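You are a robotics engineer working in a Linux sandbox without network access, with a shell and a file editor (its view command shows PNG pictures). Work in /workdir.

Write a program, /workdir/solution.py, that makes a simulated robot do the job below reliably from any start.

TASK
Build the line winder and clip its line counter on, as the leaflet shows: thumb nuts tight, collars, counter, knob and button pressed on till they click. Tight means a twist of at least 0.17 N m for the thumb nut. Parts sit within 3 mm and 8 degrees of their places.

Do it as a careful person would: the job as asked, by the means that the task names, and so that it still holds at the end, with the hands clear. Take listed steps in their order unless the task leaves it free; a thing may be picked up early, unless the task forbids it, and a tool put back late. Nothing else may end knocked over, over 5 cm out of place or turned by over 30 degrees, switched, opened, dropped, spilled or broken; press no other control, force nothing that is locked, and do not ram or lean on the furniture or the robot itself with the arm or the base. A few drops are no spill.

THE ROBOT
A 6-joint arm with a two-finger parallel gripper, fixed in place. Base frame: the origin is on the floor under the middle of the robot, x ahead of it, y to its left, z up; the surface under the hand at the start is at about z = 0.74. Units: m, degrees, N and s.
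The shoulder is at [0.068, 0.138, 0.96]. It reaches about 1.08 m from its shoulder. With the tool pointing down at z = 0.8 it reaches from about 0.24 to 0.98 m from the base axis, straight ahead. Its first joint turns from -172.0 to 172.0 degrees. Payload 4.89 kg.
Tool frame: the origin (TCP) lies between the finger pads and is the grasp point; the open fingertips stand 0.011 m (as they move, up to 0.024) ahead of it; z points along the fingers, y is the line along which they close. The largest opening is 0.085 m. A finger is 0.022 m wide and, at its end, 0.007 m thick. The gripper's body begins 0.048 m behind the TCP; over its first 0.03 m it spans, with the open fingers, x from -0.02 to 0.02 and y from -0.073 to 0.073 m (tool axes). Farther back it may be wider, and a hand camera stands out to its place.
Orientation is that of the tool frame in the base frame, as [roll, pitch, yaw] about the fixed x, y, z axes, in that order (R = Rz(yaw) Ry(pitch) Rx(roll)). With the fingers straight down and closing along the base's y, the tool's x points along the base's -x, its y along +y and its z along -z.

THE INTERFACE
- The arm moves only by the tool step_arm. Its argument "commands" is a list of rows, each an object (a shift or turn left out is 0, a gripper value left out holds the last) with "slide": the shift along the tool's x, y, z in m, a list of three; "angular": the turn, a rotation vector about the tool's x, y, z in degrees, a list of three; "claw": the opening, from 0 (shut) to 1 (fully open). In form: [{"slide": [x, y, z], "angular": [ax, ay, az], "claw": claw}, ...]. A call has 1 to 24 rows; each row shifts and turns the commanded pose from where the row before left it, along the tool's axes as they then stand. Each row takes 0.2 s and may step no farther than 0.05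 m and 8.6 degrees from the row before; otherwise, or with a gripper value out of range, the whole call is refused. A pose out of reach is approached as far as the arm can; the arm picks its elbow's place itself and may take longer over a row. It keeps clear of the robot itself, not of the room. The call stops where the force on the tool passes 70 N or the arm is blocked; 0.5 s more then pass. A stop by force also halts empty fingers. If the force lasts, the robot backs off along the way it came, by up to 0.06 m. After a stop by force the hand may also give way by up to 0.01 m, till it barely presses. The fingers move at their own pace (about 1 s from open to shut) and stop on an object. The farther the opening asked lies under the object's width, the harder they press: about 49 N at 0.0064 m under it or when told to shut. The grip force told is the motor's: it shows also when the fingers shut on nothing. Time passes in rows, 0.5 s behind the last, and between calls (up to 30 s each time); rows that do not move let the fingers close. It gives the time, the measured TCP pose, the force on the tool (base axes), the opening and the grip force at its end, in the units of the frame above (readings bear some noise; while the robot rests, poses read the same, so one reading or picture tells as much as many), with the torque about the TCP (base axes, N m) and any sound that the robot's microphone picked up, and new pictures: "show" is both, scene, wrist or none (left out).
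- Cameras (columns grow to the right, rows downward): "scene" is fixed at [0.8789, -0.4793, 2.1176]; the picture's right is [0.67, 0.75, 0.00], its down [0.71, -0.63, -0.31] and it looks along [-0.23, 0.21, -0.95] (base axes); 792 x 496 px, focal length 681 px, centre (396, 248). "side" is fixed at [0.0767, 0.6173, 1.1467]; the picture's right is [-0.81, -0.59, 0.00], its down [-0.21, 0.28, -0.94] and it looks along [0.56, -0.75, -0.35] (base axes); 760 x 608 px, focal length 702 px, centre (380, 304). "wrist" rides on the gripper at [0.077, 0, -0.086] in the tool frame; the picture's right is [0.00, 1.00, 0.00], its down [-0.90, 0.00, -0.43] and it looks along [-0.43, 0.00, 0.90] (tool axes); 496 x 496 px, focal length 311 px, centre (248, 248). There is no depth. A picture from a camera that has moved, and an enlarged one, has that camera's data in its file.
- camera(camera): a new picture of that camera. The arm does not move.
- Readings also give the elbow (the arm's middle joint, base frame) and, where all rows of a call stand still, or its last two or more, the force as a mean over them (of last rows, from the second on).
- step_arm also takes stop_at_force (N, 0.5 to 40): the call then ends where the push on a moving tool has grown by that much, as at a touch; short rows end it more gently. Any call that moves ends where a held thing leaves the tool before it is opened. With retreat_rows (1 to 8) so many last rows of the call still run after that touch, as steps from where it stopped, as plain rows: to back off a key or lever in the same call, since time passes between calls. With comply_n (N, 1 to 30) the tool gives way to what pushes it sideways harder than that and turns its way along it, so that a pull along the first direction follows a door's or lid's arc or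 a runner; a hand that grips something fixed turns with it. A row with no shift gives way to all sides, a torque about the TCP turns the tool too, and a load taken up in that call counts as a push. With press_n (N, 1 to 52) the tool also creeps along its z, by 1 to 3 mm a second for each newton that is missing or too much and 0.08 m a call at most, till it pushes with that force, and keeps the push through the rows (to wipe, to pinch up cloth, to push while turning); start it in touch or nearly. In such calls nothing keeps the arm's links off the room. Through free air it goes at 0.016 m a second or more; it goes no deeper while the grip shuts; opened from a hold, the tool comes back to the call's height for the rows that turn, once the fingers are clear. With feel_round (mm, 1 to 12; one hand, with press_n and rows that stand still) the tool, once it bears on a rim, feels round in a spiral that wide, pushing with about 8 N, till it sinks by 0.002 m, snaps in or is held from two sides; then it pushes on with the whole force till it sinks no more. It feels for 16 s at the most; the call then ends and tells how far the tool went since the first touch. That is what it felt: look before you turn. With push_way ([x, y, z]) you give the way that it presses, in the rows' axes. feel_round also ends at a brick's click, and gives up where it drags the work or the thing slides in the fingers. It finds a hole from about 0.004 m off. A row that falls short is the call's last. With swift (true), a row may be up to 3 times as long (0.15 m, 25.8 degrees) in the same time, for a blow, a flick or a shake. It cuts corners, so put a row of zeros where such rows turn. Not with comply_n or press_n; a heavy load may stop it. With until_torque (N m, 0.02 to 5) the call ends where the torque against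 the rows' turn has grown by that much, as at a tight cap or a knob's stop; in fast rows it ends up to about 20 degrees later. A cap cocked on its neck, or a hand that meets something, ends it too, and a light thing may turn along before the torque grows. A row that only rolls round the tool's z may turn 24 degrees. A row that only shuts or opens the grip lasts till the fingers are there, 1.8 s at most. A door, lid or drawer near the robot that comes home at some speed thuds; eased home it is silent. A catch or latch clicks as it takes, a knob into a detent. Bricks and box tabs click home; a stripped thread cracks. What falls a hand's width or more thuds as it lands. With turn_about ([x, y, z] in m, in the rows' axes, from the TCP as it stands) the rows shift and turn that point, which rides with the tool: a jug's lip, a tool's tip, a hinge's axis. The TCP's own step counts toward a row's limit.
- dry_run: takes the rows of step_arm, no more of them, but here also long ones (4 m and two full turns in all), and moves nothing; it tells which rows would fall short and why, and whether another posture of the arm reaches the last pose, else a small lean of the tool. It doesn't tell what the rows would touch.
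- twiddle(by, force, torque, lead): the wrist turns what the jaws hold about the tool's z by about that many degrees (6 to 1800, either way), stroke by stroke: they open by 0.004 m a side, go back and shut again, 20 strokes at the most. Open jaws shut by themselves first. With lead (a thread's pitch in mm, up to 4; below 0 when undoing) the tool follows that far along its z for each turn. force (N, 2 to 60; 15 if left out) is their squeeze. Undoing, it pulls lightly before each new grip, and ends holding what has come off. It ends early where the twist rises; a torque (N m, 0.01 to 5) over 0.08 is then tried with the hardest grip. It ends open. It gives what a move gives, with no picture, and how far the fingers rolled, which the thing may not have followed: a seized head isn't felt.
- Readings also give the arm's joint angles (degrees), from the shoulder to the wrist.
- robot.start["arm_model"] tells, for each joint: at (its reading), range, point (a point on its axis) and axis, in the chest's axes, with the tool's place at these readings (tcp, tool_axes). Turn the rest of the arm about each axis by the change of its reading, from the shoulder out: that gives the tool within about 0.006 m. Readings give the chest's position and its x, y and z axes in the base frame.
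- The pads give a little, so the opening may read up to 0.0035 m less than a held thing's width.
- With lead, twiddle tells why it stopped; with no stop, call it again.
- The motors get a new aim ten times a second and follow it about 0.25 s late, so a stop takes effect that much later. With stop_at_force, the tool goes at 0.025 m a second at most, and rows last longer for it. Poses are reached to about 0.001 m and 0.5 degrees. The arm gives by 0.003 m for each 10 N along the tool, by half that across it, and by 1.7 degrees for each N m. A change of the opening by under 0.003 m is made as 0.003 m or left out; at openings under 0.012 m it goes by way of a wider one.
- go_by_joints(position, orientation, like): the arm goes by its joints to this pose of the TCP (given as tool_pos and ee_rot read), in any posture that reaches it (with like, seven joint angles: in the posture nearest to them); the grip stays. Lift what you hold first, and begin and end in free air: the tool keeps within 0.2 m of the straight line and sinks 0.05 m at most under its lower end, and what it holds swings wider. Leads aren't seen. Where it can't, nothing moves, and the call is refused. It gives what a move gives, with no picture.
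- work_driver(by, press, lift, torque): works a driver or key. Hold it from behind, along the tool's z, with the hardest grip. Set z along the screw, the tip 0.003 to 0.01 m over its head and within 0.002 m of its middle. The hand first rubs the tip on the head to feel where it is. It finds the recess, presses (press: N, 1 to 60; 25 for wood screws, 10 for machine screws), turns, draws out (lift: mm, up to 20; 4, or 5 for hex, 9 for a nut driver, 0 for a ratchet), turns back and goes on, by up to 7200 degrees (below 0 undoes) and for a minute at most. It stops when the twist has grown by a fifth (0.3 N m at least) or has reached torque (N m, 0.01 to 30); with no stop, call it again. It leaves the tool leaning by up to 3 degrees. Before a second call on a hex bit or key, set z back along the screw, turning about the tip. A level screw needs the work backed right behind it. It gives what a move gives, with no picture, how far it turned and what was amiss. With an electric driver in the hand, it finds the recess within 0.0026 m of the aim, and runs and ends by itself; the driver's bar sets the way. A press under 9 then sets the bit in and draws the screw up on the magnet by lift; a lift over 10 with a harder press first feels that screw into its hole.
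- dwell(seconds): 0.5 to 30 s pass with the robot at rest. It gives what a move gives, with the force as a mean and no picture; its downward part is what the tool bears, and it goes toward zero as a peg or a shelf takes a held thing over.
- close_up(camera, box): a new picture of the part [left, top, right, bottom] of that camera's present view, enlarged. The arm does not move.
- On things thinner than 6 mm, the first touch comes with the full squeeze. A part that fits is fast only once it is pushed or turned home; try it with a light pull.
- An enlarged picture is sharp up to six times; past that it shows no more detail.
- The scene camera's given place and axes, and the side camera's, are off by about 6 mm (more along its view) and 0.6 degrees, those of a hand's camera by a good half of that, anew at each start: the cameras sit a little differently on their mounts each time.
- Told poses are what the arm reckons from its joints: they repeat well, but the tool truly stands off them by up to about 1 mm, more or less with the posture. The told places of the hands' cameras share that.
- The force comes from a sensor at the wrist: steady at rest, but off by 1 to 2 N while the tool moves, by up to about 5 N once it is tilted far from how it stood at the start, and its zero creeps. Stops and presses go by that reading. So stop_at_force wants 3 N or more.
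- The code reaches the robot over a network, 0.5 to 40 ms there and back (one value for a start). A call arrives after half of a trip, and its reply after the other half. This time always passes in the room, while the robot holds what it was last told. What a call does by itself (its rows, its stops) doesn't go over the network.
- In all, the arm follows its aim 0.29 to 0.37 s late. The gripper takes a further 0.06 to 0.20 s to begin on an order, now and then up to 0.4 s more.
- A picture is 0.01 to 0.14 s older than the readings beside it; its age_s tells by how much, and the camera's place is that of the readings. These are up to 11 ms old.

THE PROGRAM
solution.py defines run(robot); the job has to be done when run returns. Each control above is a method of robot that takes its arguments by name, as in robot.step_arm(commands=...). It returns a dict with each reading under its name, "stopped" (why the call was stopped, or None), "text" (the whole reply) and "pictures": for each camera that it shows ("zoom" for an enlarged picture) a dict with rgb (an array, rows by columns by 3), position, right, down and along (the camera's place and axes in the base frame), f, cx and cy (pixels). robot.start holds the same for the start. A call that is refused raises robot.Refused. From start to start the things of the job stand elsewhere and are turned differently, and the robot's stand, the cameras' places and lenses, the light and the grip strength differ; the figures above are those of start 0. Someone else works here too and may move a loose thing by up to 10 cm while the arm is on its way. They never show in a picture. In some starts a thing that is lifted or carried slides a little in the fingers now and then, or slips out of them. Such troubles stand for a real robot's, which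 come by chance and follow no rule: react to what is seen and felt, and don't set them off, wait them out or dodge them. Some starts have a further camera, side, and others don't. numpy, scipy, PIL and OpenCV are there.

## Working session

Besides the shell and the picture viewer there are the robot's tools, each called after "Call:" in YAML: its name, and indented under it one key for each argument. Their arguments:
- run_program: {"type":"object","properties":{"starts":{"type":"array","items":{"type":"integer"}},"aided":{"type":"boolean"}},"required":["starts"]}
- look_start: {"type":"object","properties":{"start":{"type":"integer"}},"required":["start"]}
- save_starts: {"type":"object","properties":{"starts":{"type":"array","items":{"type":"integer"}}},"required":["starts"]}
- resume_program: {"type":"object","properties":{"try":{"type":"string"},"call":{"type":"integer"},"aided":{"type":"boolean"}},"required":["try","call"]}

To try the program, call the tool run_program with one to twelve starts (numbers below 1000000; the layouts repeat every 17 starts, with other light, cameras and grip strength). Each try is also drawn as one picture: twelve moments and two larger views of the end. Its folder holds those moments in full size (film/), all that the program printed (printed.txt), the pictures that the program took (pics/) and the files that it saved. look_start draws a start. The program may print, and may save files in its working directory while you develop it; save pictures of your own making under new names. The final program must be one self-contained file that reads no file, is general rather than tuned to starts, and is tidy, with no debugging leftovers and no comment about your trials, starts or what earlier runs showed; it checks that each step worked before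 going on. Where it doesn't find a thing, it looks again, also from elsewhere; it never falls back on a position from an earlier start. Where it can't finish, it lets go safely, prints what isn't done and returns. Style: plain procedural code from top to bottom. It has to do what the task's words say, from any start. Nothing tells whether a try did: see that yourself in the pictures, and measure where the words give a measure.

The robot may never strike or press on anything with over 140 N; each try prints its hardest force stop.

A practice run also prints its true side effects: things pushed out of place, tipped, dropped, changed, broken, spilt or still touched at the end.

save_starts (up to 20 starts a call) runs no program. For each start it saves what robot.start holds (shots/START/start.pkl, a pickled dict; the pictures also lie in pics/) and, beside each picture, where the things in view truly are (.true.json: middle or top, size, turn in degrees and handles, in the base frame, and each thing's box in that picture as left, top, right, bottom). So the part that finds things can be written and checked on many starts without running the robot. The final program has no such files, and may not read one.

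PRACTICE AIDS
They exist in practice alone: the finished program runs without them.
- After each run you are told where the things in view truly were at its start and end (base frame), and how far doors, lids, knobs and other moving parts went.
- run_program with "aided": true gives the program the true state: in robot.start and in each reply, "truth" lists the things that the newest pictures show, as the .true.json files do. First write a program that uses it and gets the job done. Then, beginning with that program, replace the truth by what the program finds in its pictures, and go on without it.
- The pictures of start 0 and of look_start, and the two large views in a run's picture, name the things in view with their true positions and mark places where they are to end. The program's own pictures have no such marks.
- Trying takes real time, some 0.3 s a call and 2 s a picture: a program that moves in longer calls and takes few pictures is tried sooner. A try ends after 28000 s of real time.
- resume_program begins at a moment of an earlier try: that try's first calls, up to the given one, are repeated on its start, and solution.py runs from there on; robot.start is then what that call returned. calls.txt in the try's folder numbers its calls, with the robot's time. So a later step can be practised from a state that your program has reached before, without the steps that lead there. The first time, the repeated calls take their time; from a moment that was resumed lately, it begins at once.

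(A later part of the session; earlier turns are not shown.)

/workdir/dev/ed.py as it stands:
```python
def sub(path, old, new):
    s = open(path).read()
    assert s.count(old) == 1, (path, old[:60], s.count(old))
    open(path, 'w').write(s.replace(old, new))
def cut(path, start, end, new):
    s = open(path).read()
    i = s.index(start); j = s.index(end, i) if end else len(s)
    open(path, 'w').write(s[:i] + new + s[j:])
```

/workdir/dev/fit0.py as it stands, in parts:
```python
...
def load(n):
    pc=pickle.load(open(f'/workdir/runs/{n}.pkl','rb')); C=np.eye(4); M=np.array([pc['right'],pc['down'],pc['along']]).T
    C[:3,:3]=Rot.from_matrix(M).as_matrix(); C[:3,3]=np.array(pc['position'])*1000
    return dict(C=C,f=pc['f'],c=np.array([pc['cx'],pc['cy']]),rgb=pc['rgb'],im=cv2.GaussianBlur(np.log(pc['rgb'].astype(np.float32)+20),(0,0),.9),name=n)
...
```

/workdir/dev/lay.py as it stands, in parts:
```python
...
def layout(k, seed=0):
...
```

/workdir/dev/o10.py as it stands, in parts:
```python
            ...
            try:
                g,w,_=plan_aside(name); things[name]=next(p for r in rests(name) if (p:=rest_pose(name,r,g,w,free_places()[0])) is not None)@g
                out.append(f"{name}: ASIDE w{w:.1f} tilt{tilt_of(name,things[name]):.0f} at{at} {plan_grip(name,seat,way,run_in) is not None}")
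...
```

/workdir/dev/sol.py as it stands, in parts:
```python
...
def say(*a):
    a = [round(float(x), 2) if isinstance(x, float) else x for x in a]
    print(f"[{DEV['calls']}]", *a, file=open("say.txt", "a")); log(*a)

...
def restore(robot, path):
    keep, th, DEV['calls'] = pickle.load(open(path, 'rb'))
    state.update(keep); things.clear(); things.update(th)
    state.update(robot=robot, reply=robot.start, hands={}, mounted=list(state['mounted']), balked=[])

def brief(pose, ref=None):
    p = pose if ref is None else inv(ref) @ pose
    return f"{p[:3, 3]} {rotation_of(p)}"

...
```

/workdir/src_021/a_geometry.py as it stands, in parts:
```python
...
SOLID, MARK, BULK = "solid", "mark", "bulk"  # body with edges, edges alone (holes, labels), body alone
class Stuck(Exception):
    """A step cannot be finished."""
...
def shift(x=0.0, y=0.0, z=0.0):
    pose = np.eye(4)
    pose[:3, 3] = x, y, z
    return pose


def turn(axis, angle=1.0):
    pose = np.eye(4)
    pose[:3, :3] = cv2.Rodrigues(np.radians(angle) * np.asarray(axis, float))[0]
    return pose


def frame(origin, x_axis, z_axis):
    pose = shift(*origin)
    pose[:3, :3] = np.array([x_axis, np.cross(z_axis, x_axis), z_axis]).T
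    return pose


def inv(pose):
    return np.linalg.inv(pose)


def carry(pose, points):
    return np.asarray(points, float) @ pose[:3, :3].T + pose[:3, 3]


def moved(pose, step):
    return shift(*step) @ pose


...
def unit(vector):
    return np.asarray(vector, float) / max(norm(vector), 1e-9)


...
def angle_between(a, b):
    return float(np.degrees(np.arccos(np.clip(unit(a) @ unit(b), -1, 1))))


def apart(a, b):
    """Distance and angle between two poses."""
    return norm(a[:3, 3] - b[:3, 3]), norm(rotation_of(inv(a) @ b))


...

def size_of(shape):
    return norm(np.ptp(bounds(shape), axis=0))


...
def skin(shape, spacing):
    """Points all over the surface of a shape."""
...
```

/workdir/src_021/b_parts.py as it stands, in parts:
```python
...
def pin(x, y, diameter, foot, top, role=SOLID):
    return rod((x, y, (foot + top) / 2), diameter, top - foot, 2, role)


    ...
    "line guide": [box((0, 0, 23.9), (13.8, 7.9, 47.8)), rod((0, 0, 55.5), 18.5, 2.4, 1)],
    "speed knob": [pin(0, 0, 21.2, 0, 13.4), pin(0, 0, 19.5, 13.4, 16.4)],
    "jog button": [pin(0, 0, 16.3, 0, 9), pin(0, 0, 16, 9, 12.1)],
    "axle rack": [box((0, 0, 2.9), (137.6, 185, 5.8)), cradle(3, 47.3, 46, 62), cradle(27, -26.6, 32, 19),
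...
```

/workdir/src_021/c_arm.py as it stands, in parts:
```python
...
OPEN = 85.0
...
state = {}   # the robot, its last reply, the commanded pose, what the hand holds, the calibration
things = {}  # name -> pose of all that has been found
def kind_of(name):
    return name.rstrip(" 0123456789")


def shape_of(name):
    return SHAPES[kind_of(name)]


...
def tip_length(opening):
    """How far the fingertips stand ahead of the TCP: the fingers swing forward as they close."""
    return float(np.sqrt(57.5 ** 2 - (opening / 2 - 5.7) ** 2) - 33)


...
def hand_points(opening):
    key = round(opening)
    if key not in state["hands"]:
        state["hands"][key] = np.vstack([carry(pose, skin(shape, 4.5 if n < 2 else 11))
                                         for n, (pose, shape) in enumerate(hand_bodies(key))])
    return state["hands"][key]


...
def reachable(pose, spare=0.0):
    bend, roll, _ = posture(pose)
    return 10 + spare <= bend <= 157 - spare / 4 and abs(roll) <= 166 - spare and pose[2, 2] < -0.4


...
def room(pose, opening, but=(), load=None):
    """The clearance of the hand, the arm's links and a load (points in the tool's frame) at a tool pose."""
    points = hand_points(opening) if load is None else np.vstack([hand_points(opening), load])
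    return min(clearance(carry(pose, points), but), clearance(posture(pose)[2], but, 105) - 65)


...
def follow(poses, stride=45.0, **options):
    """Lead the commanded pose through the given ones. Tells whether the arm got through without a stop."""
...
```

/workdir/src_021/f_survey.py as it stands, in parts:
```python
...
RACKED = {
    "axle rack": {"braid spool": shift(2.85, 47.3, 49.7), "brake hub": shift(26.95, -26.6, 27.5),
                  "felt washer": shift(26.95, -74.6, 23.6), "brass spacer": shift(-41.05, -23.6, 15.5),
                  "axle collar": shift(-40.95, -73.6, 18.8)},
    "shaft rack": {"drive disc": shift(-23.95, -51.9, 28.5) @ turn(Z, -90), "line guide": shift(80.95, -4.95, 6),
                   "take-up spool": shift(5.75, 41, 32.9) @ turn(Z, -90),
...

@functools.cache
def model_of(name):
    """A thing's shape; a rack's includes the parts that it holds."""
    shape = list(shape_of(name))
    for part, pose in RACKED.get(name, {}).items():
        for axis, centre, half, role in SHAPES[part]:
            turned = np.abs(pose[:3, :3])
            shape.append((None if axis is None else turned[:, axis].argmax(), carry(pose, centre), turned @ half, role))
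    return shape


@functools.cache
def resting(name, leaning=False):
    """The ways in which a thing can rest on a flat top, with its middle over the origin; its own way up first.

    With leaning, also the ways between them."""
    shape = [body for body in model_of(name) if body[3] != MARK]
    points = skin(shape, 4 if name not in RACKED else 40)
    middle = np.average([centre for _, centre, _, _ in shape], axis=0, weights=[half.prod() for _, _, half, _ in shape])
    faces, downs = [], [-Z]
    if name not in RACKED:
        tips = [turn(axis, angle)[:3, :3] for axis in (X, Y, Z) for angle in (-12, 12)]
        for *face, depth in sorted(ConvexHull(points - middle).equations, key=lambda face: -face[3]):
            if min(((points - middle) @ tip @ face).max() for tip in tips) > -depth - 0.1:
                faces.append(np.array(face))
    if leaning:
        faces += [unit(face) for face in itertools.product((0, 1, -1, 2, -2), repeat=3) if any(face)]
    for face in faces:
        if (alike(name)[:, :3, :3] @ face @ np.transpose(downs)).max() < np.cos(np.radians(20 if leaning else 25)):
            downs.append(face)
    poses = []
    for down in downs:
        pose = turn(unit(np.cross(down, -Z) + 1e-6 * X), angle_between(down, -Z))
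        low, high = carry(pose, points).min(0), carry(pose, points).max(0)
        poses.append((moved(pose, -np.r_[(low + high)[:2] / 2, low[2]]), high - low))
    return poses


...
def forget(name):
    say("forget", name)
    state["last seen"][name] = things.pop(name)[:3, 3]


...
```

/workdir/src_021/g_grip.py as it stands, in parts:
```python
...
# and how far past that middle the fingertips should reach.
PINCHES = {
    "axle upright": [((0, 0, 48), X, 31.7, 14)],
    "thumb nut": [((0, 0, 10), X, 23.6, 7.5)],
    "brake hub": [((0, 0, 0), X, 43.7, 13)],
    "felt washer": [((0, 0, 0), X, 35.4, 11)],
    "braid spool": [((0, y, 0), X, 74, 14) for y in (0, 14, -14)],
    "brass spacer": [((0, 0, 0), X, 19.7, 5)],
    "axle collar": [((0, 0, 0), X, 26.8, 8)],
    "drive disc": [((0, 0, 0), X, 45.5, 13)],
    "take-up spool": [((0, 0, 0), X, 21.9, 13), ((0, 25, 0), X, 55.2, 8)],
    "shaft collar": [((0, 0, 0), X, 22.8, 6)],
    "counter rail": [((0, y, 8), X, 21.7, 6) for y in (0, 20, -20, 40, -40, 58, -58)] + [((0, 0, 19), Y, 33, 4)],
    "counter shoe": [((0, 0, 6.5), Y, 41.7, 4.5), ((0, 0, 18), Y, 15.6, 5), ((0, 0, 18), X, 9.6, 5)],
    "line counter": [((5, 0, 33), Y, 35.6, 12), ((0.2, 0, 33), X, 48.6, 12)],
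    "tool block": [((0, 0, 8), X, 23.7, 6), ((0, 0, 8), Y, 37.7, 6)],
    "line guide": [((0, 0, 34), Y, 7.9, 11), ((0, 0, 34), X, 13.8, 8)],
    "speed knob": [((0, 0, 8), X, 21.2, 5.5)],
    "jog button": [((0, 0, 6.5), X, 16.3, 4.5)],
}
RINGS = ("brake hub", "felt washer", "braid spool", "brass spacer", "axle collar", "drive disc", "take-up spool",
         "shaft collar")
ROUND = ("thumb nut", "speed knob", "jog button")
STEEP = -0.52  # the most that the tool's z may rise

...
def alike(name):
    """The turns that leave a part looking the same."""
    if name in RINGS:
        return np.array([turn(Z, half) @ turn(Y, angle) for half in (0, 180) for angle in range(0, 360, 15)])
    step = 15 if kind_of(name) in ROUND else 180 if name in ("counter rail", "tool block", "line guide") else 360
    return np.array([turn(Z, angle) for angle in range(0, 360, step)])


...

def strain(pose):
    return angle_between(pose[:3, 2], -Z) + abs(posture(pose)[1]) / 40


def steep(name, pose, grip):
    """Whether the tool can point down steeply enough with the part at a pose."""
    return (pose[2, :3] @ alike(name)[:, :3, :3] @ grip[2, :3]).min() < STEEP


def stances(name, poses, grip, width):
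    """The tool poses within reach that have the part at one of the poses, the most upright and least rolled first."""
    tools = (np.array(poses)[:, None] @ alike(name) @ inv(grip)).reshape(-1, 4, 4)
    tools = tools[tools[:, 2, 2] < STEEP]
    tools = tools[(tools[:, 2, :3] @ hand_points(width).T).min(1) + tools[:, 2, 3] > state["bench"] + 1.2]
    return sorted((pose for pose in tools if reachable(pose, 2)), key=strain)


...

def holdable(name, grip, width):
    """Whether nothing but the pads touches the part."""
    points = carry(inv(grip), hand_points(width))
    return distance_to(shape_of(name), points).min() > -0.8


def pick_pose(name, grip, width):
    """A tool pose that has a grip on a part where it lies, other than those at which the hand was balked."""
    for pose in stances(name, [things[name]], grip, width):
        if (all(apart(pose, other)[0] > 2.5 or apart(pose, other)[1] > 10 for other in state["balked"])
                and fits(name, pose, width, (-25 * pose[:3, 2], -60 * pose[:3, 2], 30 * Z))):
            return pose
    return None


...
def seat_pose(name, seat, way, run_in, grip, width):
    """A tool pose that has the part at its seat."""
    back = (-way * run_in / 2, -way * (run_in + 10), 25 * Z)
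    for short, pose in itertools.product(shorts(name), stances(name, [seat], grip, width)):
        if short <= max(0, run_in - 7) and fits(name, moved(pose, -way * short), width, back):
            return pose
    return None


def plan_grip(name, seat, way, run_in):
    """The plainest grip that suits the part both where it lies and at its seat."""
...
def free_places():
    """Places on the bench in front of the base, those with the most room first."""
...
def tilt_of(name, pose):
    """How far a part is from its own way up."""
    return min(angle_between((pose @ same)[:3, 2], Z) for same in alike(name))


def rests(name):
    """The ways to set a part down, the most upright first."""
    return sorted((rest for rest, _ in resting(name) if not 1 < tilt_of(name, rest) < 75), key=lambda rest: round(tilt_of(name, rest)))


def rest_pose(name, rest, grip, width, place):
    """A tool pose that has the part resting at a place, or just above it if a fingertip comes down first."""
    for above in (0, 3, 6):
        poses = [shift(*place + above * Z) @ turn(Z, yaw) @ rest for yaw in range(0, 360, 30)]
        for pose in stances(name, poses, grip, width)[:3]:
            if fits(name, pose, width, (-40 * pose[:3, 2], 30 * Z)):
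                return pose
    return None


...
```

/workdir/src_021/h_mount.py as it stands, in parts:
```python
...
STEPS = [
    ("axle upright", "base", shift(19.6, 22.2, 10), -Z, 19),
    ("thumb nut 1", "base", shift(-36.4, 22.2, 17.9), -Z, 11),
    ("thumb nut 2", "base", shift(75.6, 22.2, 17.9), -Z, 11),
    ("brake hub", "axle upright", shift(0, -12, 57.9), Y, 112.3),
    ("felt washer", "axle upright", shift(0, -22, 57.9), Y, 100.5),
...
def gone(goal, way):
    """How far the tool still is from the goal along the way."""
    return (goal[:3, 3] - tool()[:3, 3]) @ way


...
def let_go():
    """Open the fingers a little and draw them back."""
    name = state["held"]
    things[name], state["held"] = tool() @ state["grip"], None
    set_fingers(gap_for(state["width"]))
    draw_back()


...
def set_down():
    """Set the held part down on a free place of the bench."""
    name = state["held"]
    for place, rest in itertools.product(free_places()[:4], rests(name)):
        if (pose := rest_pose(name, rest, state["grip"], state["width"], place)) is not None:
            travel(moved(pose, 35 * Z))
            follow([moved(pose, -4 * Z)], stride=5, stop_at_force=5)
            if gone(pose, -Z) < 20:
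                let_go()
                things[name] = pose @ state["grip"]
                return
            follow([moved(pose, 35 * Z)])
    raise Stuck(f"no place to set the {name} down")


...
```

View /workdir/m0.png

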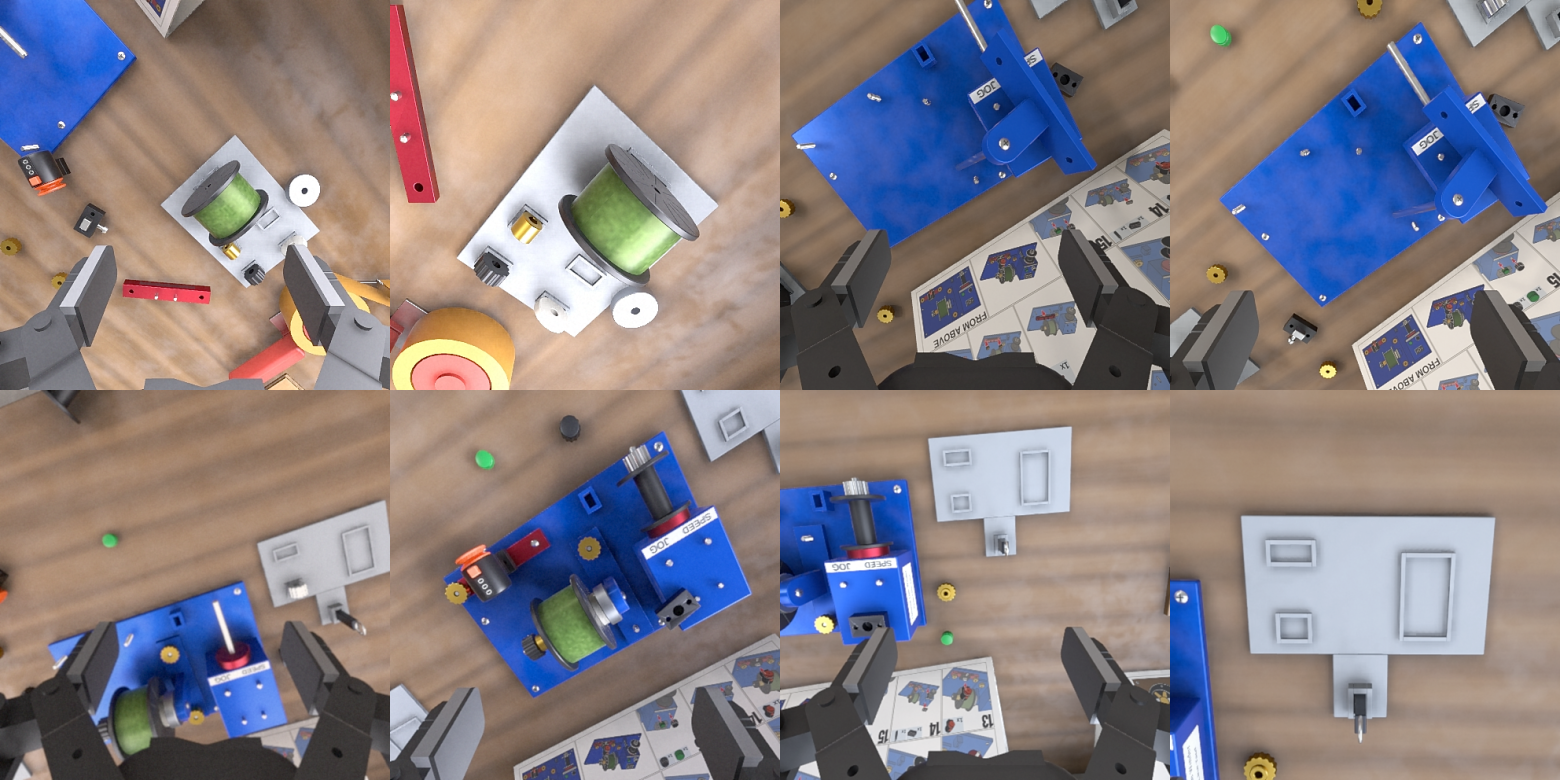

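```bash
cd /workdir && python3 - <<'E'
import sys; sys.path.insert(0,'dev')
from ed import *
sub('src/b_parts.py','''pin(0, 0, 19.5, 13.4, 16.4)],''','''pin(0, 0, 19.5, 13.4, 16.4), pin(0, 0, 6.6, 0, 1, MARK)],''')
sub('src/b_parts.py','''pin(0, 0, 16, 9, 12.1)],''','''pin(0, 0, 16, 9, 12.1), pin(0, 0, 6.6, 0, 1, MARK)],''')
f='src/g_grip.py'
cut(f,'PINCHES = {','RINGS = (','''PINCHES = {
    "axle upright": [((0, 0, 48), X, 31.7, 14), ((0, -60, 57.9), X, 7.8, 7), ((0, -25, 57.9), Z, 7.8, 7)]
                    + [((x, 0, 3.9), axis, width, 7) for x in (-42, 42) for axis, width in ((Y, 35.6), (Z, 7.8))],
    "thumb nut": [((0, 0, 10), X, 23.6, 7.5), ((0, 0, 7.2), Z, 14.5, 4.5)],
    "brake hub": [((0, 0, 0), X, 43.7, 13), ((0, 0, 12), Y, 11.5, 4.5)],
    "felt washer": [((0, 0, 0), X, 35.4, 11)],
    "braid spool": [((0, y, 0), X, 74, 14) for y in (0, 14, -14)] + [((0, 0, 30), Y, 53.8, 7)],
    "brass spacer": [((0, 0, 0), X, 19.7, 5), ((0, 0, 2), Y, 17.5, 4.5)],
    "axle collar": [((0, 0, 0), X, 26.8, 8), ((0, 0, 5), Y, 13.8, 4.5)],
    "drive disc": [((0, 0, 0), X, 45.5, 13), ((0, 0, 12), Y, 9.8, 4.5)],
    "take-up spool": [((0, 0, 0), X, 21.9, 13), ((0, 25, 0), X, 55.2, 8), ((0, 0, 16), Y, 53.8, 7)],
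    "shaft collar": [((0, 0, 0), X, 22.8, 6), ((0, 0, 3), Y, 13.9, 4.5)],
    "counter rail": [((0, y, 8), X, 21.7, 6) for y in (0, 20, -20, 40, -40, 58, -58)]
                    + [((x, y, 6.8), Z, 13.6, 3) for x in (8, -8) for y in (30, -30, 55, -55)],
    "counter shoe": [((0, 0, 6.5), Y, 41.7, 4.5), ((0, 0, 18), Y, 15.6, 5), ((0, 0, 18), X, 9.6, 5),
                     ((0, 16, 6.5), X, 25.7, 4.5), ((0, -16, 6.5), X, 25.7, 4.5), ((0, 0, 10.6), Z, 21.3, 3)],
    "line counter": [((5, 0, 33), Y, 35.6, 12), ((0.2, 0, 33), X, 48.6, 12)],
    "tool block": [((0, 0, 8), X, 23.7, 6), ((0, 0, 8), Y, 37.7, 6), ((0, 0, 6.85), Z, 13.7, 1.5)],
    "line guide": [((0, 0, z), axis, width, depth) for z in (34, 22, 10) for axis, width, depth in ((Y, 7.9, 11), (X, 13.8, 8))],
    "speed knob": [((0, 0, 8), X, 21.2, 5.5), ((0, 0, 8.2), Z, 16.4, 3)],
    "jog button": [((0, 0, 6.5), X, 16.3, 4.5), ((0, 0, 6), Z, 12.1, 3)],
}
''')
cut(f,'@functools.cache\ndef grips(','def strain(','''@functools.cache
def grips(name):
    """Ways to hold a part, the plainest first: (its pose in the tool's frame, its width)."""
    ways = []
    for rank, (middle, closing, width, deepest) in enumerate(PINCHES[kind_of(name)]):
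        depths = [deepest] + [depth for depth in (10, 7, 4.5, 3, 1.5) if depth < deepest]
        spins = closing[1] and name in RINGS or closing[2] and kind_of(name) in ROUND
        tilts = [0] if spins else range(-90, 91, 15) if name in RINGS else range(-165, 181, 15)
        for tilt, side, depth, aside in itertools.product(tilts, (1, -1), depths, (0, 4, -4, 7, -7, 9.5, -9.5)):
            pointing = carry(turn(closing, tilt), X if closing[2] else -Z)
            hand = frame(middle, np.cross(side * closing, pointing), pointing) @ shift(aside, 0, depth - tip_length(width))
            ways.append((20 * rank + abs(tilt) / 2 + 40 / depth + aside ** 2 / 6, inv(hand), width))
    return [way[1:] for way in sorted(ways, key=lambda way: way[0])]


def gap_for(width):
    return min(OPEN, width + 7)


''')
cut(f,'def stances(','def holdable(','''def stances(name, pose, grip, width):
    """The tool poses within reach that have the part at a pose, the most upright and least rolled first."""
    tools = pose @ alike(name) @ inv(grip)
    tools = tools[tools[:, 2, 2] < STEEP]
    tools = tools[(tools[:, 2, :3] @ hand_points(width).T).min(1) + tools[:, 2, 3] > state["bench"] + 1]
    return sorted((pose for pose in tools if reachable(pose, 2)), key=strain)


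def fits(name, pose, width, back):
    """Whether the hand has room at a tool pose, shut and open, and can draw back from there by the given steps."""
    return (room(pose, gap_for(width), (name,)) > 1 and room(pose, width, (name,)) > 1
            and all(reachable(moved(pose, step)) and room(moved(pose, step), gap_for(width), (name,)) > 1 for step in back))


''')
sub(f,'stances(name, [things[name]], grip, width)','stances(name, things[name], grip, width)')
sub(f,'stances(name, [seat], grip, width)','stances(name, seat, grip, width)')
cut(f,'def rest_pose(',None,'''def release(name, rest, grip, width):
    """How to hold the tool over the origin so that the part, let go, comes to a given rest; at need it tips the last bit."""
    points = carry(grip, surface_of(name))
    centre = carry(grip, balance_of(shape_of(name)))
    down = max(alike(name)[:, :3, :3] @ -rest[2, :3] @ grip[:3, :3].T, key=lambda one: one[2])
    axis, slant = unit(np.cross(down, Z) + 1e-6 * X), angle_between(down, Z)
    for tip in (0, 12, 24, 36):
        way, further = carry(turn(axis, tip), down), carry(turn(axis, tip + 10), down)
        if tip and ((points - centre) @ further).max() <= ((points - centre) @ way).max():
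            break
        foot = (points @ way).max()
        fingers = max((hand_points(width) @ way).max(), (hand_points(gap_for(width)) @ way).max()) + 1.5
        if slant - tip < 56 and fingers - foot < 5:
            pose = turn(X, 180) @ turn(axis, slant - tip)
            return moved(pose, (0, 0, max(foot, fingers)) - carry(pose, centre) * (1, 1, 0))
    return None


def rest_pose(name, rest, grip, width, place):
    """A tool pose at which to let go of the part over a place, so that it comes to a given rest."""
    if (over := release(name, rest, grip, width)) is None:
        return None
    poses = sorted((shift(*place) @ turn(Z, yaw) @ over for yaw in range(0, 360, 30)), key=strain)
    return next((pose for pose in poses if reachable(pose, 4) and fits(name, pose, width, (-40 * pose[:3, 2], 30 * Z))), None)


def plan_aside(name):
    """The grip that takes a part to a free place and leaves it most upright; at need its pads lean against the part."""
    place = free_places()[0]
    for lean in (0, 10, -10, 20, -20):
        ways = []
        for grip, width in grips(name):
            middle = shift(0, 0, tip_length(width) - 6)
            grip, width = middle @ turn(X, lean) @ inv(middle) @ grip, width + abs(lean) / 6
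            if steep(name, things[name], grip):
                ways.append((grip, width))
        picks = functools.cache(lambda n: pick_pose(name, *ways[n]))
        for rest, (n, (grip, width)) in itertools.product(rests(name), enumerate(ways)):
            if (release(name, rest, grip, width) is not None and picks(n) is not None
                    and holdable(name, grip, width + abs(lean) / 4) and rest_pose(name, rest, grip, width, place) is not None):
                return grip, width, picks(n)
    raise Stuck(f"the {name} can't be gripped where it lies")


''')
sub(f,'''@functools.cache
def grips(''','''@functools.cache
def surface_of(name):
    return skin(model_of(name), 40 if name in RACKED else 4)


@functools.cache
def grips(''')
sub('src/a_geometry.py','''def size_of(''','''def balance_of(shape):
    """About where a shape's weight acts."""
    return np.average([centre for _, centre, _, _ in shape], axis=0, weights=[half.prod() * (role != MARK) for _, _, half, role in shape])


def size_of(''')
sub('src/f_survey.py','''    shape = [body for body in model_of(name) if body[3] != MARK]
    points = skin(shape, 4 if name not in RACKED else 40)
    middle = np.average([centre for _, centre, _, _ in shape], axis=0, weights=[half.prod() for _, _, half, _ in shape])
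''','''    points, middle = surface_of(name), balance_of(model_of(name))
''')
sub('src/h_mount.py','''            if gone(pose, -Z) < 20:
                let_go()
                things[name] = pose @ state["grip"]
                return
''','''            if gone(pose, -Z) < 20:
                follow([moved(state["aim"], Z)])
                let_go()
                forget(name)
                return
''')
E
cat > dev/o20.py <<'E'
# recovery planning chain from a pose
from lay import *
import time,glob,re
def chain(name,seat,way,run_in):
    steps=[f'{tilt_of(name,things[name]):.0f}']; t=time.time(); state['balked']=[]
    for _ in range(4):
        if (p:=plan_grip(name,seat,way,run_in)) is not None: steps.append(f'ok({angle_between(p[2][:3,2],-Z):.0f}/{angle_between(p[3][:3,2],-Z):.0f})'); break
        try: g,w,pk=plan_aside(name)
        except Stuck: steps.append('FAIL'); break
        pl=free_places()[0]; r,p=next((r,p) for r in rests(name) if (p:=rest_pose(name,r,g,w,pl)) is not None)
        things[name]=shift(*pl)@turn(Z,np.random.uniform(0,360))@r; steps.append(f'[w{w:.0f} {angle_between(pk[:3,2],-Z):.0f}/{angle_between(p[:3,2],-Z):.0f}]{tilt_of(name,things[name]):.0f}')
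    else: steps.append('LOOP')
    return '>'.join(steps)+f' {time.time()-t:.0f}s'
def step_of(name):
    _,host,seat,way,run_in=next(s for s in STEPS if s[0]==name)
    return things[host]@seat, things[host][:3,:3]@way, run_in
if __name__=='__main__':
  if sys.argv[1]=='all':
    layout(int(sys.argv[2])); things['leaflet']=things['base']@shift(150,50,0)@turn(Y,28.6)
    for name,*_ in STEPS:
        a=step_of(name)
        if any(k in name for k in sys.argv[3:]):
            out=[]
            for n,(rest,size) in enumerate(resting(name)[1:]):
                things[name]=things['base']@shift(-200,-50,0)@turn(Z,37+70*n)@rest; out.append(chain(name,*a))
            print(name,' | '.join(out),flush=True)
        things[name]=a[0]
  else:
    for a in sys.argv[2:]:
        s,c=a.split(':'); d=f'/workdir/runs/{sys.argv[1]}_start{s}'
        class Rb: start=pickle.load(open(f'/workdir/shots/{int(s)%17}/start.pkl','rb'))
        restore(Rb,[f for f in sorted(glob.glob(d+'/ck_*')) if int(f.split('ck_')[1][:4])<int(c)][-1])
        l=[l for l in open(d+'/say.txt') if l.startswith(f'[{c}] made out')][0]
        name=l.split('made out ')[1].split(' fit')[0]; v=[float(x) for x in re.findall(r'-?\d+\.\d*',l.split(' fit')[1])][1:]
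        things[name]=things['base']@shift(*v[:3])@turn(v[3:]); print(a,name,chain(name,*step_of(name)),flush=True)
E
dev/build.sh dev/x8.py; cd dev; (timeout 560 python3 o20.py 021 80:1180 81:162 83:108 83:478 84:796 85:844 85:948 82:1026 82:1348 85:1056 > /tmp/a.txt 2>&1 & timeout 560 python3 o20.py all 3 "nut 1" rail block knob button guide > /tmp/b.txt 2>&1; wait); cat /tmp/a.txt /tmp/b.txt
```

```text
1924 solution.py
80:1180 jog button 3>FAIL 188s
81:162 thumb nut 1 90>[w14 6/6]90>[w24 45/33]0>ok(0/0) 9s
83:108 thumb nut 1 176>FAIL 3s
83:478 brass spacer 1>[w19 11/10]0>ok(15/0) 39s
84:796 line guide 89>[w14 46/56]88>ok(58/30) 3s
85:844 counter rail 90>[w14 45/54]0>ok(0/0) 3s
85:948 line guide 88>FAIL 83s
82:1026 counter rail 90>[w14 45/54]0>ok(0/0) 1s
82:1348 speed knob 90>[w21 46/21]0>ok(0/0) 3s
85:1056 jog button 91>[w16 46/21]0>ok(0/0) 4s
thumb nut 1 180>[w24 45/33]90>[w24 45/33]0>ok(0/0) 4s | 43>ok(43/0) 0s | 90>[w24 45/33]0>ok(0/0) 5s
counter rail 90>[w14 45/54]0>ok(0/0) 2s | 133>[w14 51/54]0>ok(0/0) 1s | 180>[w22 45/54]90>[w14 45/54]0>ok(0/0) 2s | 90>ok(45/45) 1s
tool block 180>[w24 45/54]90>[w38 45/33]0>ok(0/0) 2s | 90>[w38 45/33]0>ok(0/0) 1s | 90>ok(45/45) 1s
line guide 90>[w14 45/45]0>ok(0/0) 1s | 88>ok(58/30) 0s
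speed knob 180>[w21 45/21]90>[w21 45/21]0>ok(0/0) 4s | 90>[w21 45/21]0>ok(0/0) 3s
jog button 180>[w16 45/21]90>[w16 45/21]0>ok(0/0) 2s | 90>[w16 45/21]0>ok(0/0) 3s
```

```bash
cd /workdir && python3 - <<'E'
import sys; sys.path.insert(0,'dev')
from ed import *
f='src/g_grip.py'
sub(f,'''    """Ways to hold a part, the plainest first: (its pose in the tool's frame, its width)."""''','''    """Ways to hold a part: (its pose in the tool's frame, its width, how much less firm it is than the best)."""''')
sub(f,'''            ways.append((20 * rank + abs(tilt) / 2 + 40 / depth + aside ** 2 / 6, inv(hand), width))
    return [way[1:] for way in sorted(ways, key=lambda way: way[0])]
''','''            ways.append((inv(hand), width, 20 * np.sqrt(rank) + 40 / depth + aside ** 2 / 6))
    return ways


def ranked(name, poses, lean=0):
    """The grips that suit a part at all the poses, firm ones with an upright tool first. The pads may lean against it."""
    ways = []
    for grip, width, cost in grips(name):
        middle = shift(0, 0, tip_length(width) - 6)
        grip = middle @ turn(X, lean) @ inv(middle) @ grip
        rises = np.array([(pose[2, :3] @ alike(name)[:, :3, :3] @ grip[2, :3]).min() for pose in poses])
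        if rises.max() < STEEP:
            slants = np.degrees(np.arccos(np.minimum(-rises, 1)))
            ways.append((cost + (slants / 4 + slants ** 2 / 400).sum(), grip, width + abs(lean) / 6))
    return [way[1:] for way in sorted(ways, key=lambda way: way[0])]
''')
cut(f,'def steep(','def stances(','')
sub(f,'''    for grip, width in grips(name):
        if steep(name, seat, grip) and (pick :=''','''    for grip, width in ranked(name, [things[name], seat]):
        if (pick :=''')
sub(f,'''        ways = []
        for grip, width in grips(name):
            middle = shift(0, 0, tip_length(width) - 6)
            grip, width = middle @ turn(X, lean) @ inv(middle) @ grip, width + abs(lean) / 6
            if steep(name, things[name], grip):
                ways.append((grip, width))
''','''        ways = ranked(name, [things[name]], lean)
''')
sub('dev/o10.py',"g,w,_=plan_aside(name); things[name]=next(p for r in rests(name) if (p:=rest_pose(name,r,g,w,free_places()[0])) is not None)@g","g,w,_=plan_aside(name); things[name]=shift(*free_places()[0])@turn(Z,50)@next(r for r in rests(name) if rest_pose(name,r,g,w,free_places()[0]) is not None)")
E
dev/build.sh dev/x8.py; cd dev; cat > /tmp/d.py <<'E'
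import sys; sys.path.insert(0,'/workdir/dev'); sys.argv=['x','021','83:108']
exec(open('/workdir/dev/o20.py').read())
print(brief(things[name],things['base']), state['bench'], things['base'][2,3])
for g,w in ranked(name,[things[name]])[:400:1]:
    st=stances(name,things[name],g,w)
    if st: print(brief(g),w,len(st),np.round(max(room(p,gap_for(w),(name,)) for p in st),1),[release(name,r,g,w) is not None for r in rests(name)],holdable(name,g,w))
print([ (n,np.round(carry(inv(things['base']),p[:3,3]))) for n,p in things.items() if apart(p,things[name])[0]<90])
E
python3 /tmp/d.py | cut -c1-200 | (head -8; tail -1)
```

```text
1927 solution.py
83:108 thumb nut 1 176>FAIL 3s
[ 50.23 184.31  13.6 ] [179.55   0.1    5.55] 739.376357408134 739.4152535992014
[-0.    0.   12.68] [ 0.  0. 90.] 23.6 6 -8.6 [False, False, True] True
[ 0.    0.   12.68] [  0.  -0. -90.] 23.6 6 -8.6 [False, False, True] True
[-4.    0.   12.68] [ 0.  0. 90.] 23.6 6 -7.1 [False, False, True] True
[ 4.    0.   12.68] [ 0.  0. 90.] 23.6 6 -7.1 [False, False, True] True
[-4.    0.   12.68] [  0.  -0. -90.] 23.6 6 -7.1 [False, False, True] True
[ 4.    0.   12.68] [  0.  -0. -90.] 23.6 6 -7.1 [False, False, True] True
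```

```bash
cd /workdir && ls && wc -l src/*.py && cat src/a_geometry.py src/b_parts.py
```

```text
dev
m0.png
m1.png
m2.png
pics
runs
shots
solution.py
src
src_018
src_020
src_021
start0
  208 src/a_geometry.py
   63 src/b_parts.py
  236 src/c_arm.py
  193 src/d_vision.py
  119 src/e_base.py
  339 src/f_survey.py
  195 src/g_grip.py
  448 src/h_mount.py
 1801 total
"""Build the line winder as its leaflet shows.

Lengths are in mm and angles in degrees; poses are 4x4 matrices in the robot's base frame. Every part is a
small model of boxes and rods. The models are fitted to the edges in the hand camera's pictures, and they
serve to check each grip and each way of the hand for clearance.
"""
import contextlib
import functools
import itertools

import cv2
import numpy as np
from scipy.spatial import ConvexHull
from scipy.spatial.transform import Rotation

X, Y, Z = np.eye(3)
SOLID, MARK, BULK = "solid", "mark", "bulk"  # body with edges, edges alone (holes, labels), body alone


class Stuck(Exception):
    """A step cannot be finished."""


class Lost(Exception):
    """The held part has left the fingers."""


# ---------------------------------------------------------------- geometry

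def shift(x=0.0, y=0.0, z=0.0):
    pose = np.eye(4)
    pose[:3, 3] = x, y, z
    return pose


def turn(axis, angle=1.0):
    pose = np.eye(4)
    pose[:3, :3] = cv2.Rodrigues(np.radians(angle) * np.asarray(axis, float))[0]
    return pose


def frame(origin, x_axis, z_axis):
    pose = shift(*origin)
    pose[:3, :3] = np.array([x_axis, np.cross(z_axis, x_axis), z_axis]).T
    return pose


def inv(pose):
    return np.linalg.inv(pose)


def carry(pose, points):
    return np.asarray(points, float) @ pose[:3, :3].T + pose[:3, 3]


def moved(pose, step):
    return shift(*step) @ pose


def norm(vector):
    return float(np.linalg.norm(vector))


def unit(vector):
    return np.asarray(vector, float) / max(norm(vector), 1e-9)


def rotation_of(pose):
    return Rotation.from_matrix(pose[:3, :3]).as_rotvec(degrees=True)


def angle_between(a, b):
    return float(np.degrees(np.arccos(np.clip(unit(a) @ unit(b), -1, 1))))


def apart(a, b):
    """Distance and angle between two poses."""
    return norm(a[:3, 3] - b[:3, 3]), norm(rotation_of(inv(a) @ b))


def nudged(pose, twist, pivot):
    """The pose shifted by twist[:3] and turned by twist[3:] about a pivot, all in the pivot frame's axes."""
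    return pivot @ shift(*twist[:3]) @ turn(twist[3:]) @ inv(pivot) @ pose


def box(centre, size, role=SOLID):
    return None, np.array(centre, float), np.array(size, float) / 2, role


def rod(centre, diameter, length, axis=2, role=SOLID):
    half = np.full(3, diameter / 2)
    half[axis] = length / 2
    return axis, np.array(centre, float), half, role


def placed(shape, offset):
    return [(axis, centre + offset, half, role) for axis, centre, half, role in shape]


def bounds(shape):
    return (np.min([centre - half for _, centre, half, _ in shape], axis=0),
            np.max([centre + half for _, centre, half, _ in shape], axis=0))


def middle_of(shape, pose):
    return carry(pose, np.mean(bounds(shape), axis=0))


def balance_of(shape):
    """About where a shape's weight acts."""
    return np.average([centre for _, centre, _, _ in shape], axis=0, weights=[half.prod() * (role != MARK) for _, _, half, role in shape])


def size_of(shape):
    return norm(np.ptp(bounds(shape), axis=0))


def spread(half, spacing):
    count = max(1, int(2 * half / spacing))
    return ((np.arange(count) + 0.5) / count * 2 - 1) * half


def outline(shape, eye, spacing):
    """Points along the edges and the contours of a shape as seen from eye, and their directions."""
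    points, directions, axes = [], [], np.eye(3)
    for axis, centre, half, role in shape:
        if role == BULK:
            continue
        lines = []
        if axis is None:
            for a in range(3):
                i, j = (a + 1) % 3, (a + 2) % 3
                lines += [(a, s * half[i] * axes[i] + t * half[j] * axes[j]) for s in (-1, 1) for t in (-1, 1)]
        else:
            i, j = (axis + 1) % 3, (axis + 2) % 3
            around = spread(np.pi, min(spacing / half[i], 0.5))[:, None]
            for end in (-1, 1):
                points.append(centre + half[i] * (np.cos(around) * axes[i] + np.sin(around) * axes[j])
                              + end * half[axis] * axes[axis])
                directions.append(np.cos(around) * axes[j] - np.sin(around) * axes[i])
            sight = eye - centre
            facing = np.arctan2(sight[j], sight[i])
            grazing = np.arccos(min(1.0, half[i] / max(np.hypot(sight[i], sight[j]), 1e-6)))
            lines += [(axis, half[i] * (np.cos(a) * axes[i] + np.sin(a) * axes[j]))
                      for a in (facing - grazing, facing + grazing)]
        for a, offset in lines:
            if 2 * half[a] > spacing:
                along = spread(half[a], spacing)[:, None]
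                points.append(centre + offset + along * axes[a])
                directions.append(np.ones_like(along) * axes[a])
    return np.vstack(points), np.vstack(directions)


def skin(shape, spacing):
    """Points all over the surface of a shape."""
    points = []
    for axis, centre, half, role in shape:
        if role == MARK:
            continue
        ticks = [np.linspace(-1, 1, int(np.ceil(2 * h / spacing)) + 1) for h in half]
        cube = np.stack(np.meshgrid(*ticks), -1).reshape(-1, 3)
        cube = cube[np.abs(cube).max(1) > 0.999]
        if axis is not None:
            ring = [(axis + 1) % 3, (axis + 2) % 3]
            cube[:, ring] *= (np.abs(cube[:, ring]).max(1) / (np.linalg.norm(cube[:, ring], axis=1) + 1e-9))[:, None]
        points.append(centre + cube * half)
    return np.vstack(points)


def distance_to(shape, points):
    """Signed distance of each point from a shape."""
    nearest = np.full(len(points), np.inf)
    for axis, centre, half, role in shape:
        if role == MARK:
            continue
        offset = np.abs(points - centre)
        if axis is None:
            out = offset - half
        else:
            i, j = (axis + 1) % 3, (axis + 2) % 3
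            out = np.stack([np.hypot(offset[:, i], offset[:, j]) - half[i], offset[:, axis] - half[axis]], 1)
        nearest = np.minimum(nearest, np.linalg.norm(np.maximum(out, 0), axis=1) + np.minimum(out.max(1), 0))
    return nearest


def hidden(bodies, points, eye, swell=-0.3):
    """Which of the points one of the (pose, shape) bodies hides from eye."""
    covered = np.zeros(len(points), bool)
    for pose, shape in bodies:
        back = inv(pose)
        start = carry(back, points)
        way = carry(back, eye) - start
        way[np.abs(way) < 1e-9] = 1e-9
        for axis, centre, half, role in shape:
            if role == MARK:
                continue
            origin, half = start - centre, half + swell
            first, second = (-half - origin) / way, (half - origin) / way
            enter, leave = np.minimum(first, second).max(1), np.maximum(first, second).min(1)
            if axis is not None:
                ring = [(axis + 1) % 3, (axis + 2) % 3]
                a, b = (way[:, ring] ** 2).sum(1), (origin[:, ring] * way[:, ring]).sum(1)
                root = np.sqrt(np.maximum(b * b - a * ((origin[:, ring] ** 2).sum(1) - half[ring[0]] ** 2), 0))
                enter, leave = np.maximum(enter, (-b - root) / a), np.minimum(leave, (root - b) / a)
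            covered |= (leave > np.maximum(enter, 0)) & (enter < 1)
    return covered


# ---------------------------------------------------------------- the parts
# The base's frame lies on the bench under the middle of its plate: x to the back, y to the motor's side.
# Upright parts have their origin under their foot, round ones in the middle, with their bore along y.

def ring(diameter, length):
    return [rod((0, 0, 0), diameter, length, 1), rod((0, 0, 0), 8.7, length, 1, MARK)]


def spool(diameter, core, flange):
    return ([rod((0, side * (53.8 - flange) / 2, 0), diameter, flange, 1) for side in (-1, 1)]
            + [rod((0, 0, 0), core, 53.8 - 2 * flange, 1), rod((0, 0, 0), 8.7, 53.8, 1, MARK)])


def pin(x, y, diameter, foot, top, role=SOLID):
    return rod((x, y, (foot + top) / 2), diameter, top - foot, 2, role)


def cradle(x, y, length, width):
    return box((x, y, 7), (length, width, 4), BULK)


SHAPES = {
    "base": [box((0, 0, 5), (193.6, 297.6, 10)), box((37.9, 105.1, 40.8), (97.5, 79.4, 61.6)),
             box((-5.7, 105.1, 71.6), (10.3, 76.2, 0.1), MARK), rod((-53.2, 105.1, 47.6), 7.9, 84.6, 0),
             pin(-36.4, 22.2, 6.1, 10, 29.1), pin(75.6, 22.2, 6.1, 10, 29.1),
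             pin(-72.4, -27, 6.1, 10, 34.9), pin(-72.4, -133, 6.1, 10, 34.9),
             pin(13.4, 124.1, 6.1, 71.6, 80.2), pin(13.4, 84.1, 6.1, 71.6, 77.3),
             pin(59.4, 92.1, 5, 71.6, 79.4), pin(59.4, 118.1, 5, 71.6, 79.4),
             box((-78.4, 48.2, 18.7), (22.6, 16.7, 17.4)), box((-78.4, 48.2, 18.7), (14.6, 8.6, 17.4), MARK)],
    "axle upright": [box((0, 0, 3.9), (143.6, 35.6, 7.8)), box((0, 0, 32.9), (31.7, 11.4, 50.2)),
                     rod((0, 0, 57.9), 31.7, 11.4, 1), rod((0, -62.1, 57.9), 7.8, 112.8, 1),
                     pin(-56, 0, 6.8, 0, 7.8, MARK), pin(56, 0, 6.8, 0, 7.8, MARK)],
    "thumb nut": [pin(0, 0, 23.3, 5, 14.5), pin(0, 0, 13, 0, 5), pin(0, 0, 6.5, 0, 14.5, MARK)],
    "brake hub": ring(43.7, 11.5),
    "felt washer": ring(35.4, 7.9),
    "braid spool": spool(89.2, 74, 4.9),
    "brass spacer": ring(19.7, 17.5),
    "axle collar": ring(26.8, 13.8),
    "drive disc": ring(45.5, 9.8),
    "take-up spool": spool(55.2, 21.9, 3.9),
    "shaft collar": ring(22.8, 13.9),
    "counter rail": [box((0, 0, 6.8), (21.7, 131.7, 13.6)), pin(0, -53, 6.8, 0, 13.6, MARK),
                     pin(0, 53, 6.8, 0, 13.6, MARK), pin(0, -14, 5, 13.6, 22.4), pin(0, 14, 5, 13.6, 22.4)],
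    "counter shoe": [box((0, 0, 5.85), (25.7, 41.7, 11.7)), box((0, 0, 16.5), (9.6, 15.6, 9.6)),
                     pin(0, -14, 5.9, 0, 11.7, MARK), pin(0, 14, 5.9, 0, 11.7, MARK),
                     rod((-17.6, 0, 5.8), 4.6, 9.4, 0), rod((-25, 0, 5.8), 10.5, 5.5, 0)],
    "line counter": [box((0, 0, 5.5), (22.4, 28.4, 11)), box((0, 0, 16.1), (22.2, 28.3, 10.2)),
                     rod((5, 0, 33), 35.6, 36, 0), rod((-14, 0, 33), 33.4, 1.6, 0), rod((-22.1, 0, 33), 33.4, 1.6, 0),
                     rod((-18, 0, 33), 23, 8, 0, BULK), rod((0.2, 0, 33), 5, 48.4, 0, BULK),
                     box((-5.9, 0, 52.9), (8, 8, 6)), box((10.2, 0, 50.2), (23.6, 9, 3)), box((0, 0, 5), (10.8, 16.6, 10), MARK)],
    "tool block": [box((0, 0, 6.85), (23.7, 37.7, 13.7)), pin(0, 0, 11.8, 13.6, 13.7, MARK),
                   pin(0, -13, 5.8, 0, 13.7, MARK), pin(0, 13, 5.8, 0, 13.7, MARK)],
    "line guide": [box((0, 0, 23.9), (13.8, 7.9, 47.8)), rod((0, 0, 55.5), 18.5, 2.4, 1)],
    "speed knob": [pin(0, 0, 21.2, 0, 13.4), pin(0, 0, 19.5, 13.4, 16.4), pin(0, 0, 6.6, 0, 1, MARK)],
    "jog button": [pin(0, 0, 16.3, 0, 9), pin(0, 0, 16, 9, 12.1), pin(0, 0, 6.6, 0, 1, MARK)],
    "axle rack": [box((0, 0, 2.9), (137.6, 185, 5.8)), cradle(3, 47.3, 46, 62), cradle(27, -26.6, 32, 19),
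                  cradle(27, -74.6, 30, 16), cradle(-41, -23.6, 24, 25), cradle(-41, -73.6, 28, 22)],
    "shaft rack": [box((0, 0, 2.9), (95.6, 169.6, 5.8)), box((71, -5, 2.9), (46.5, 40, 5.8)), box((81, -5, 13), (23, 17, 14)),
                   cradle(-24, -51.9, 18, 33), cradle(5.8, 41, 62, 36), cradle(27.7, -52.2, 22, 26)],
    "leaflet": [box((0, 0, 152.5), (1, 420, 305))],
}
```

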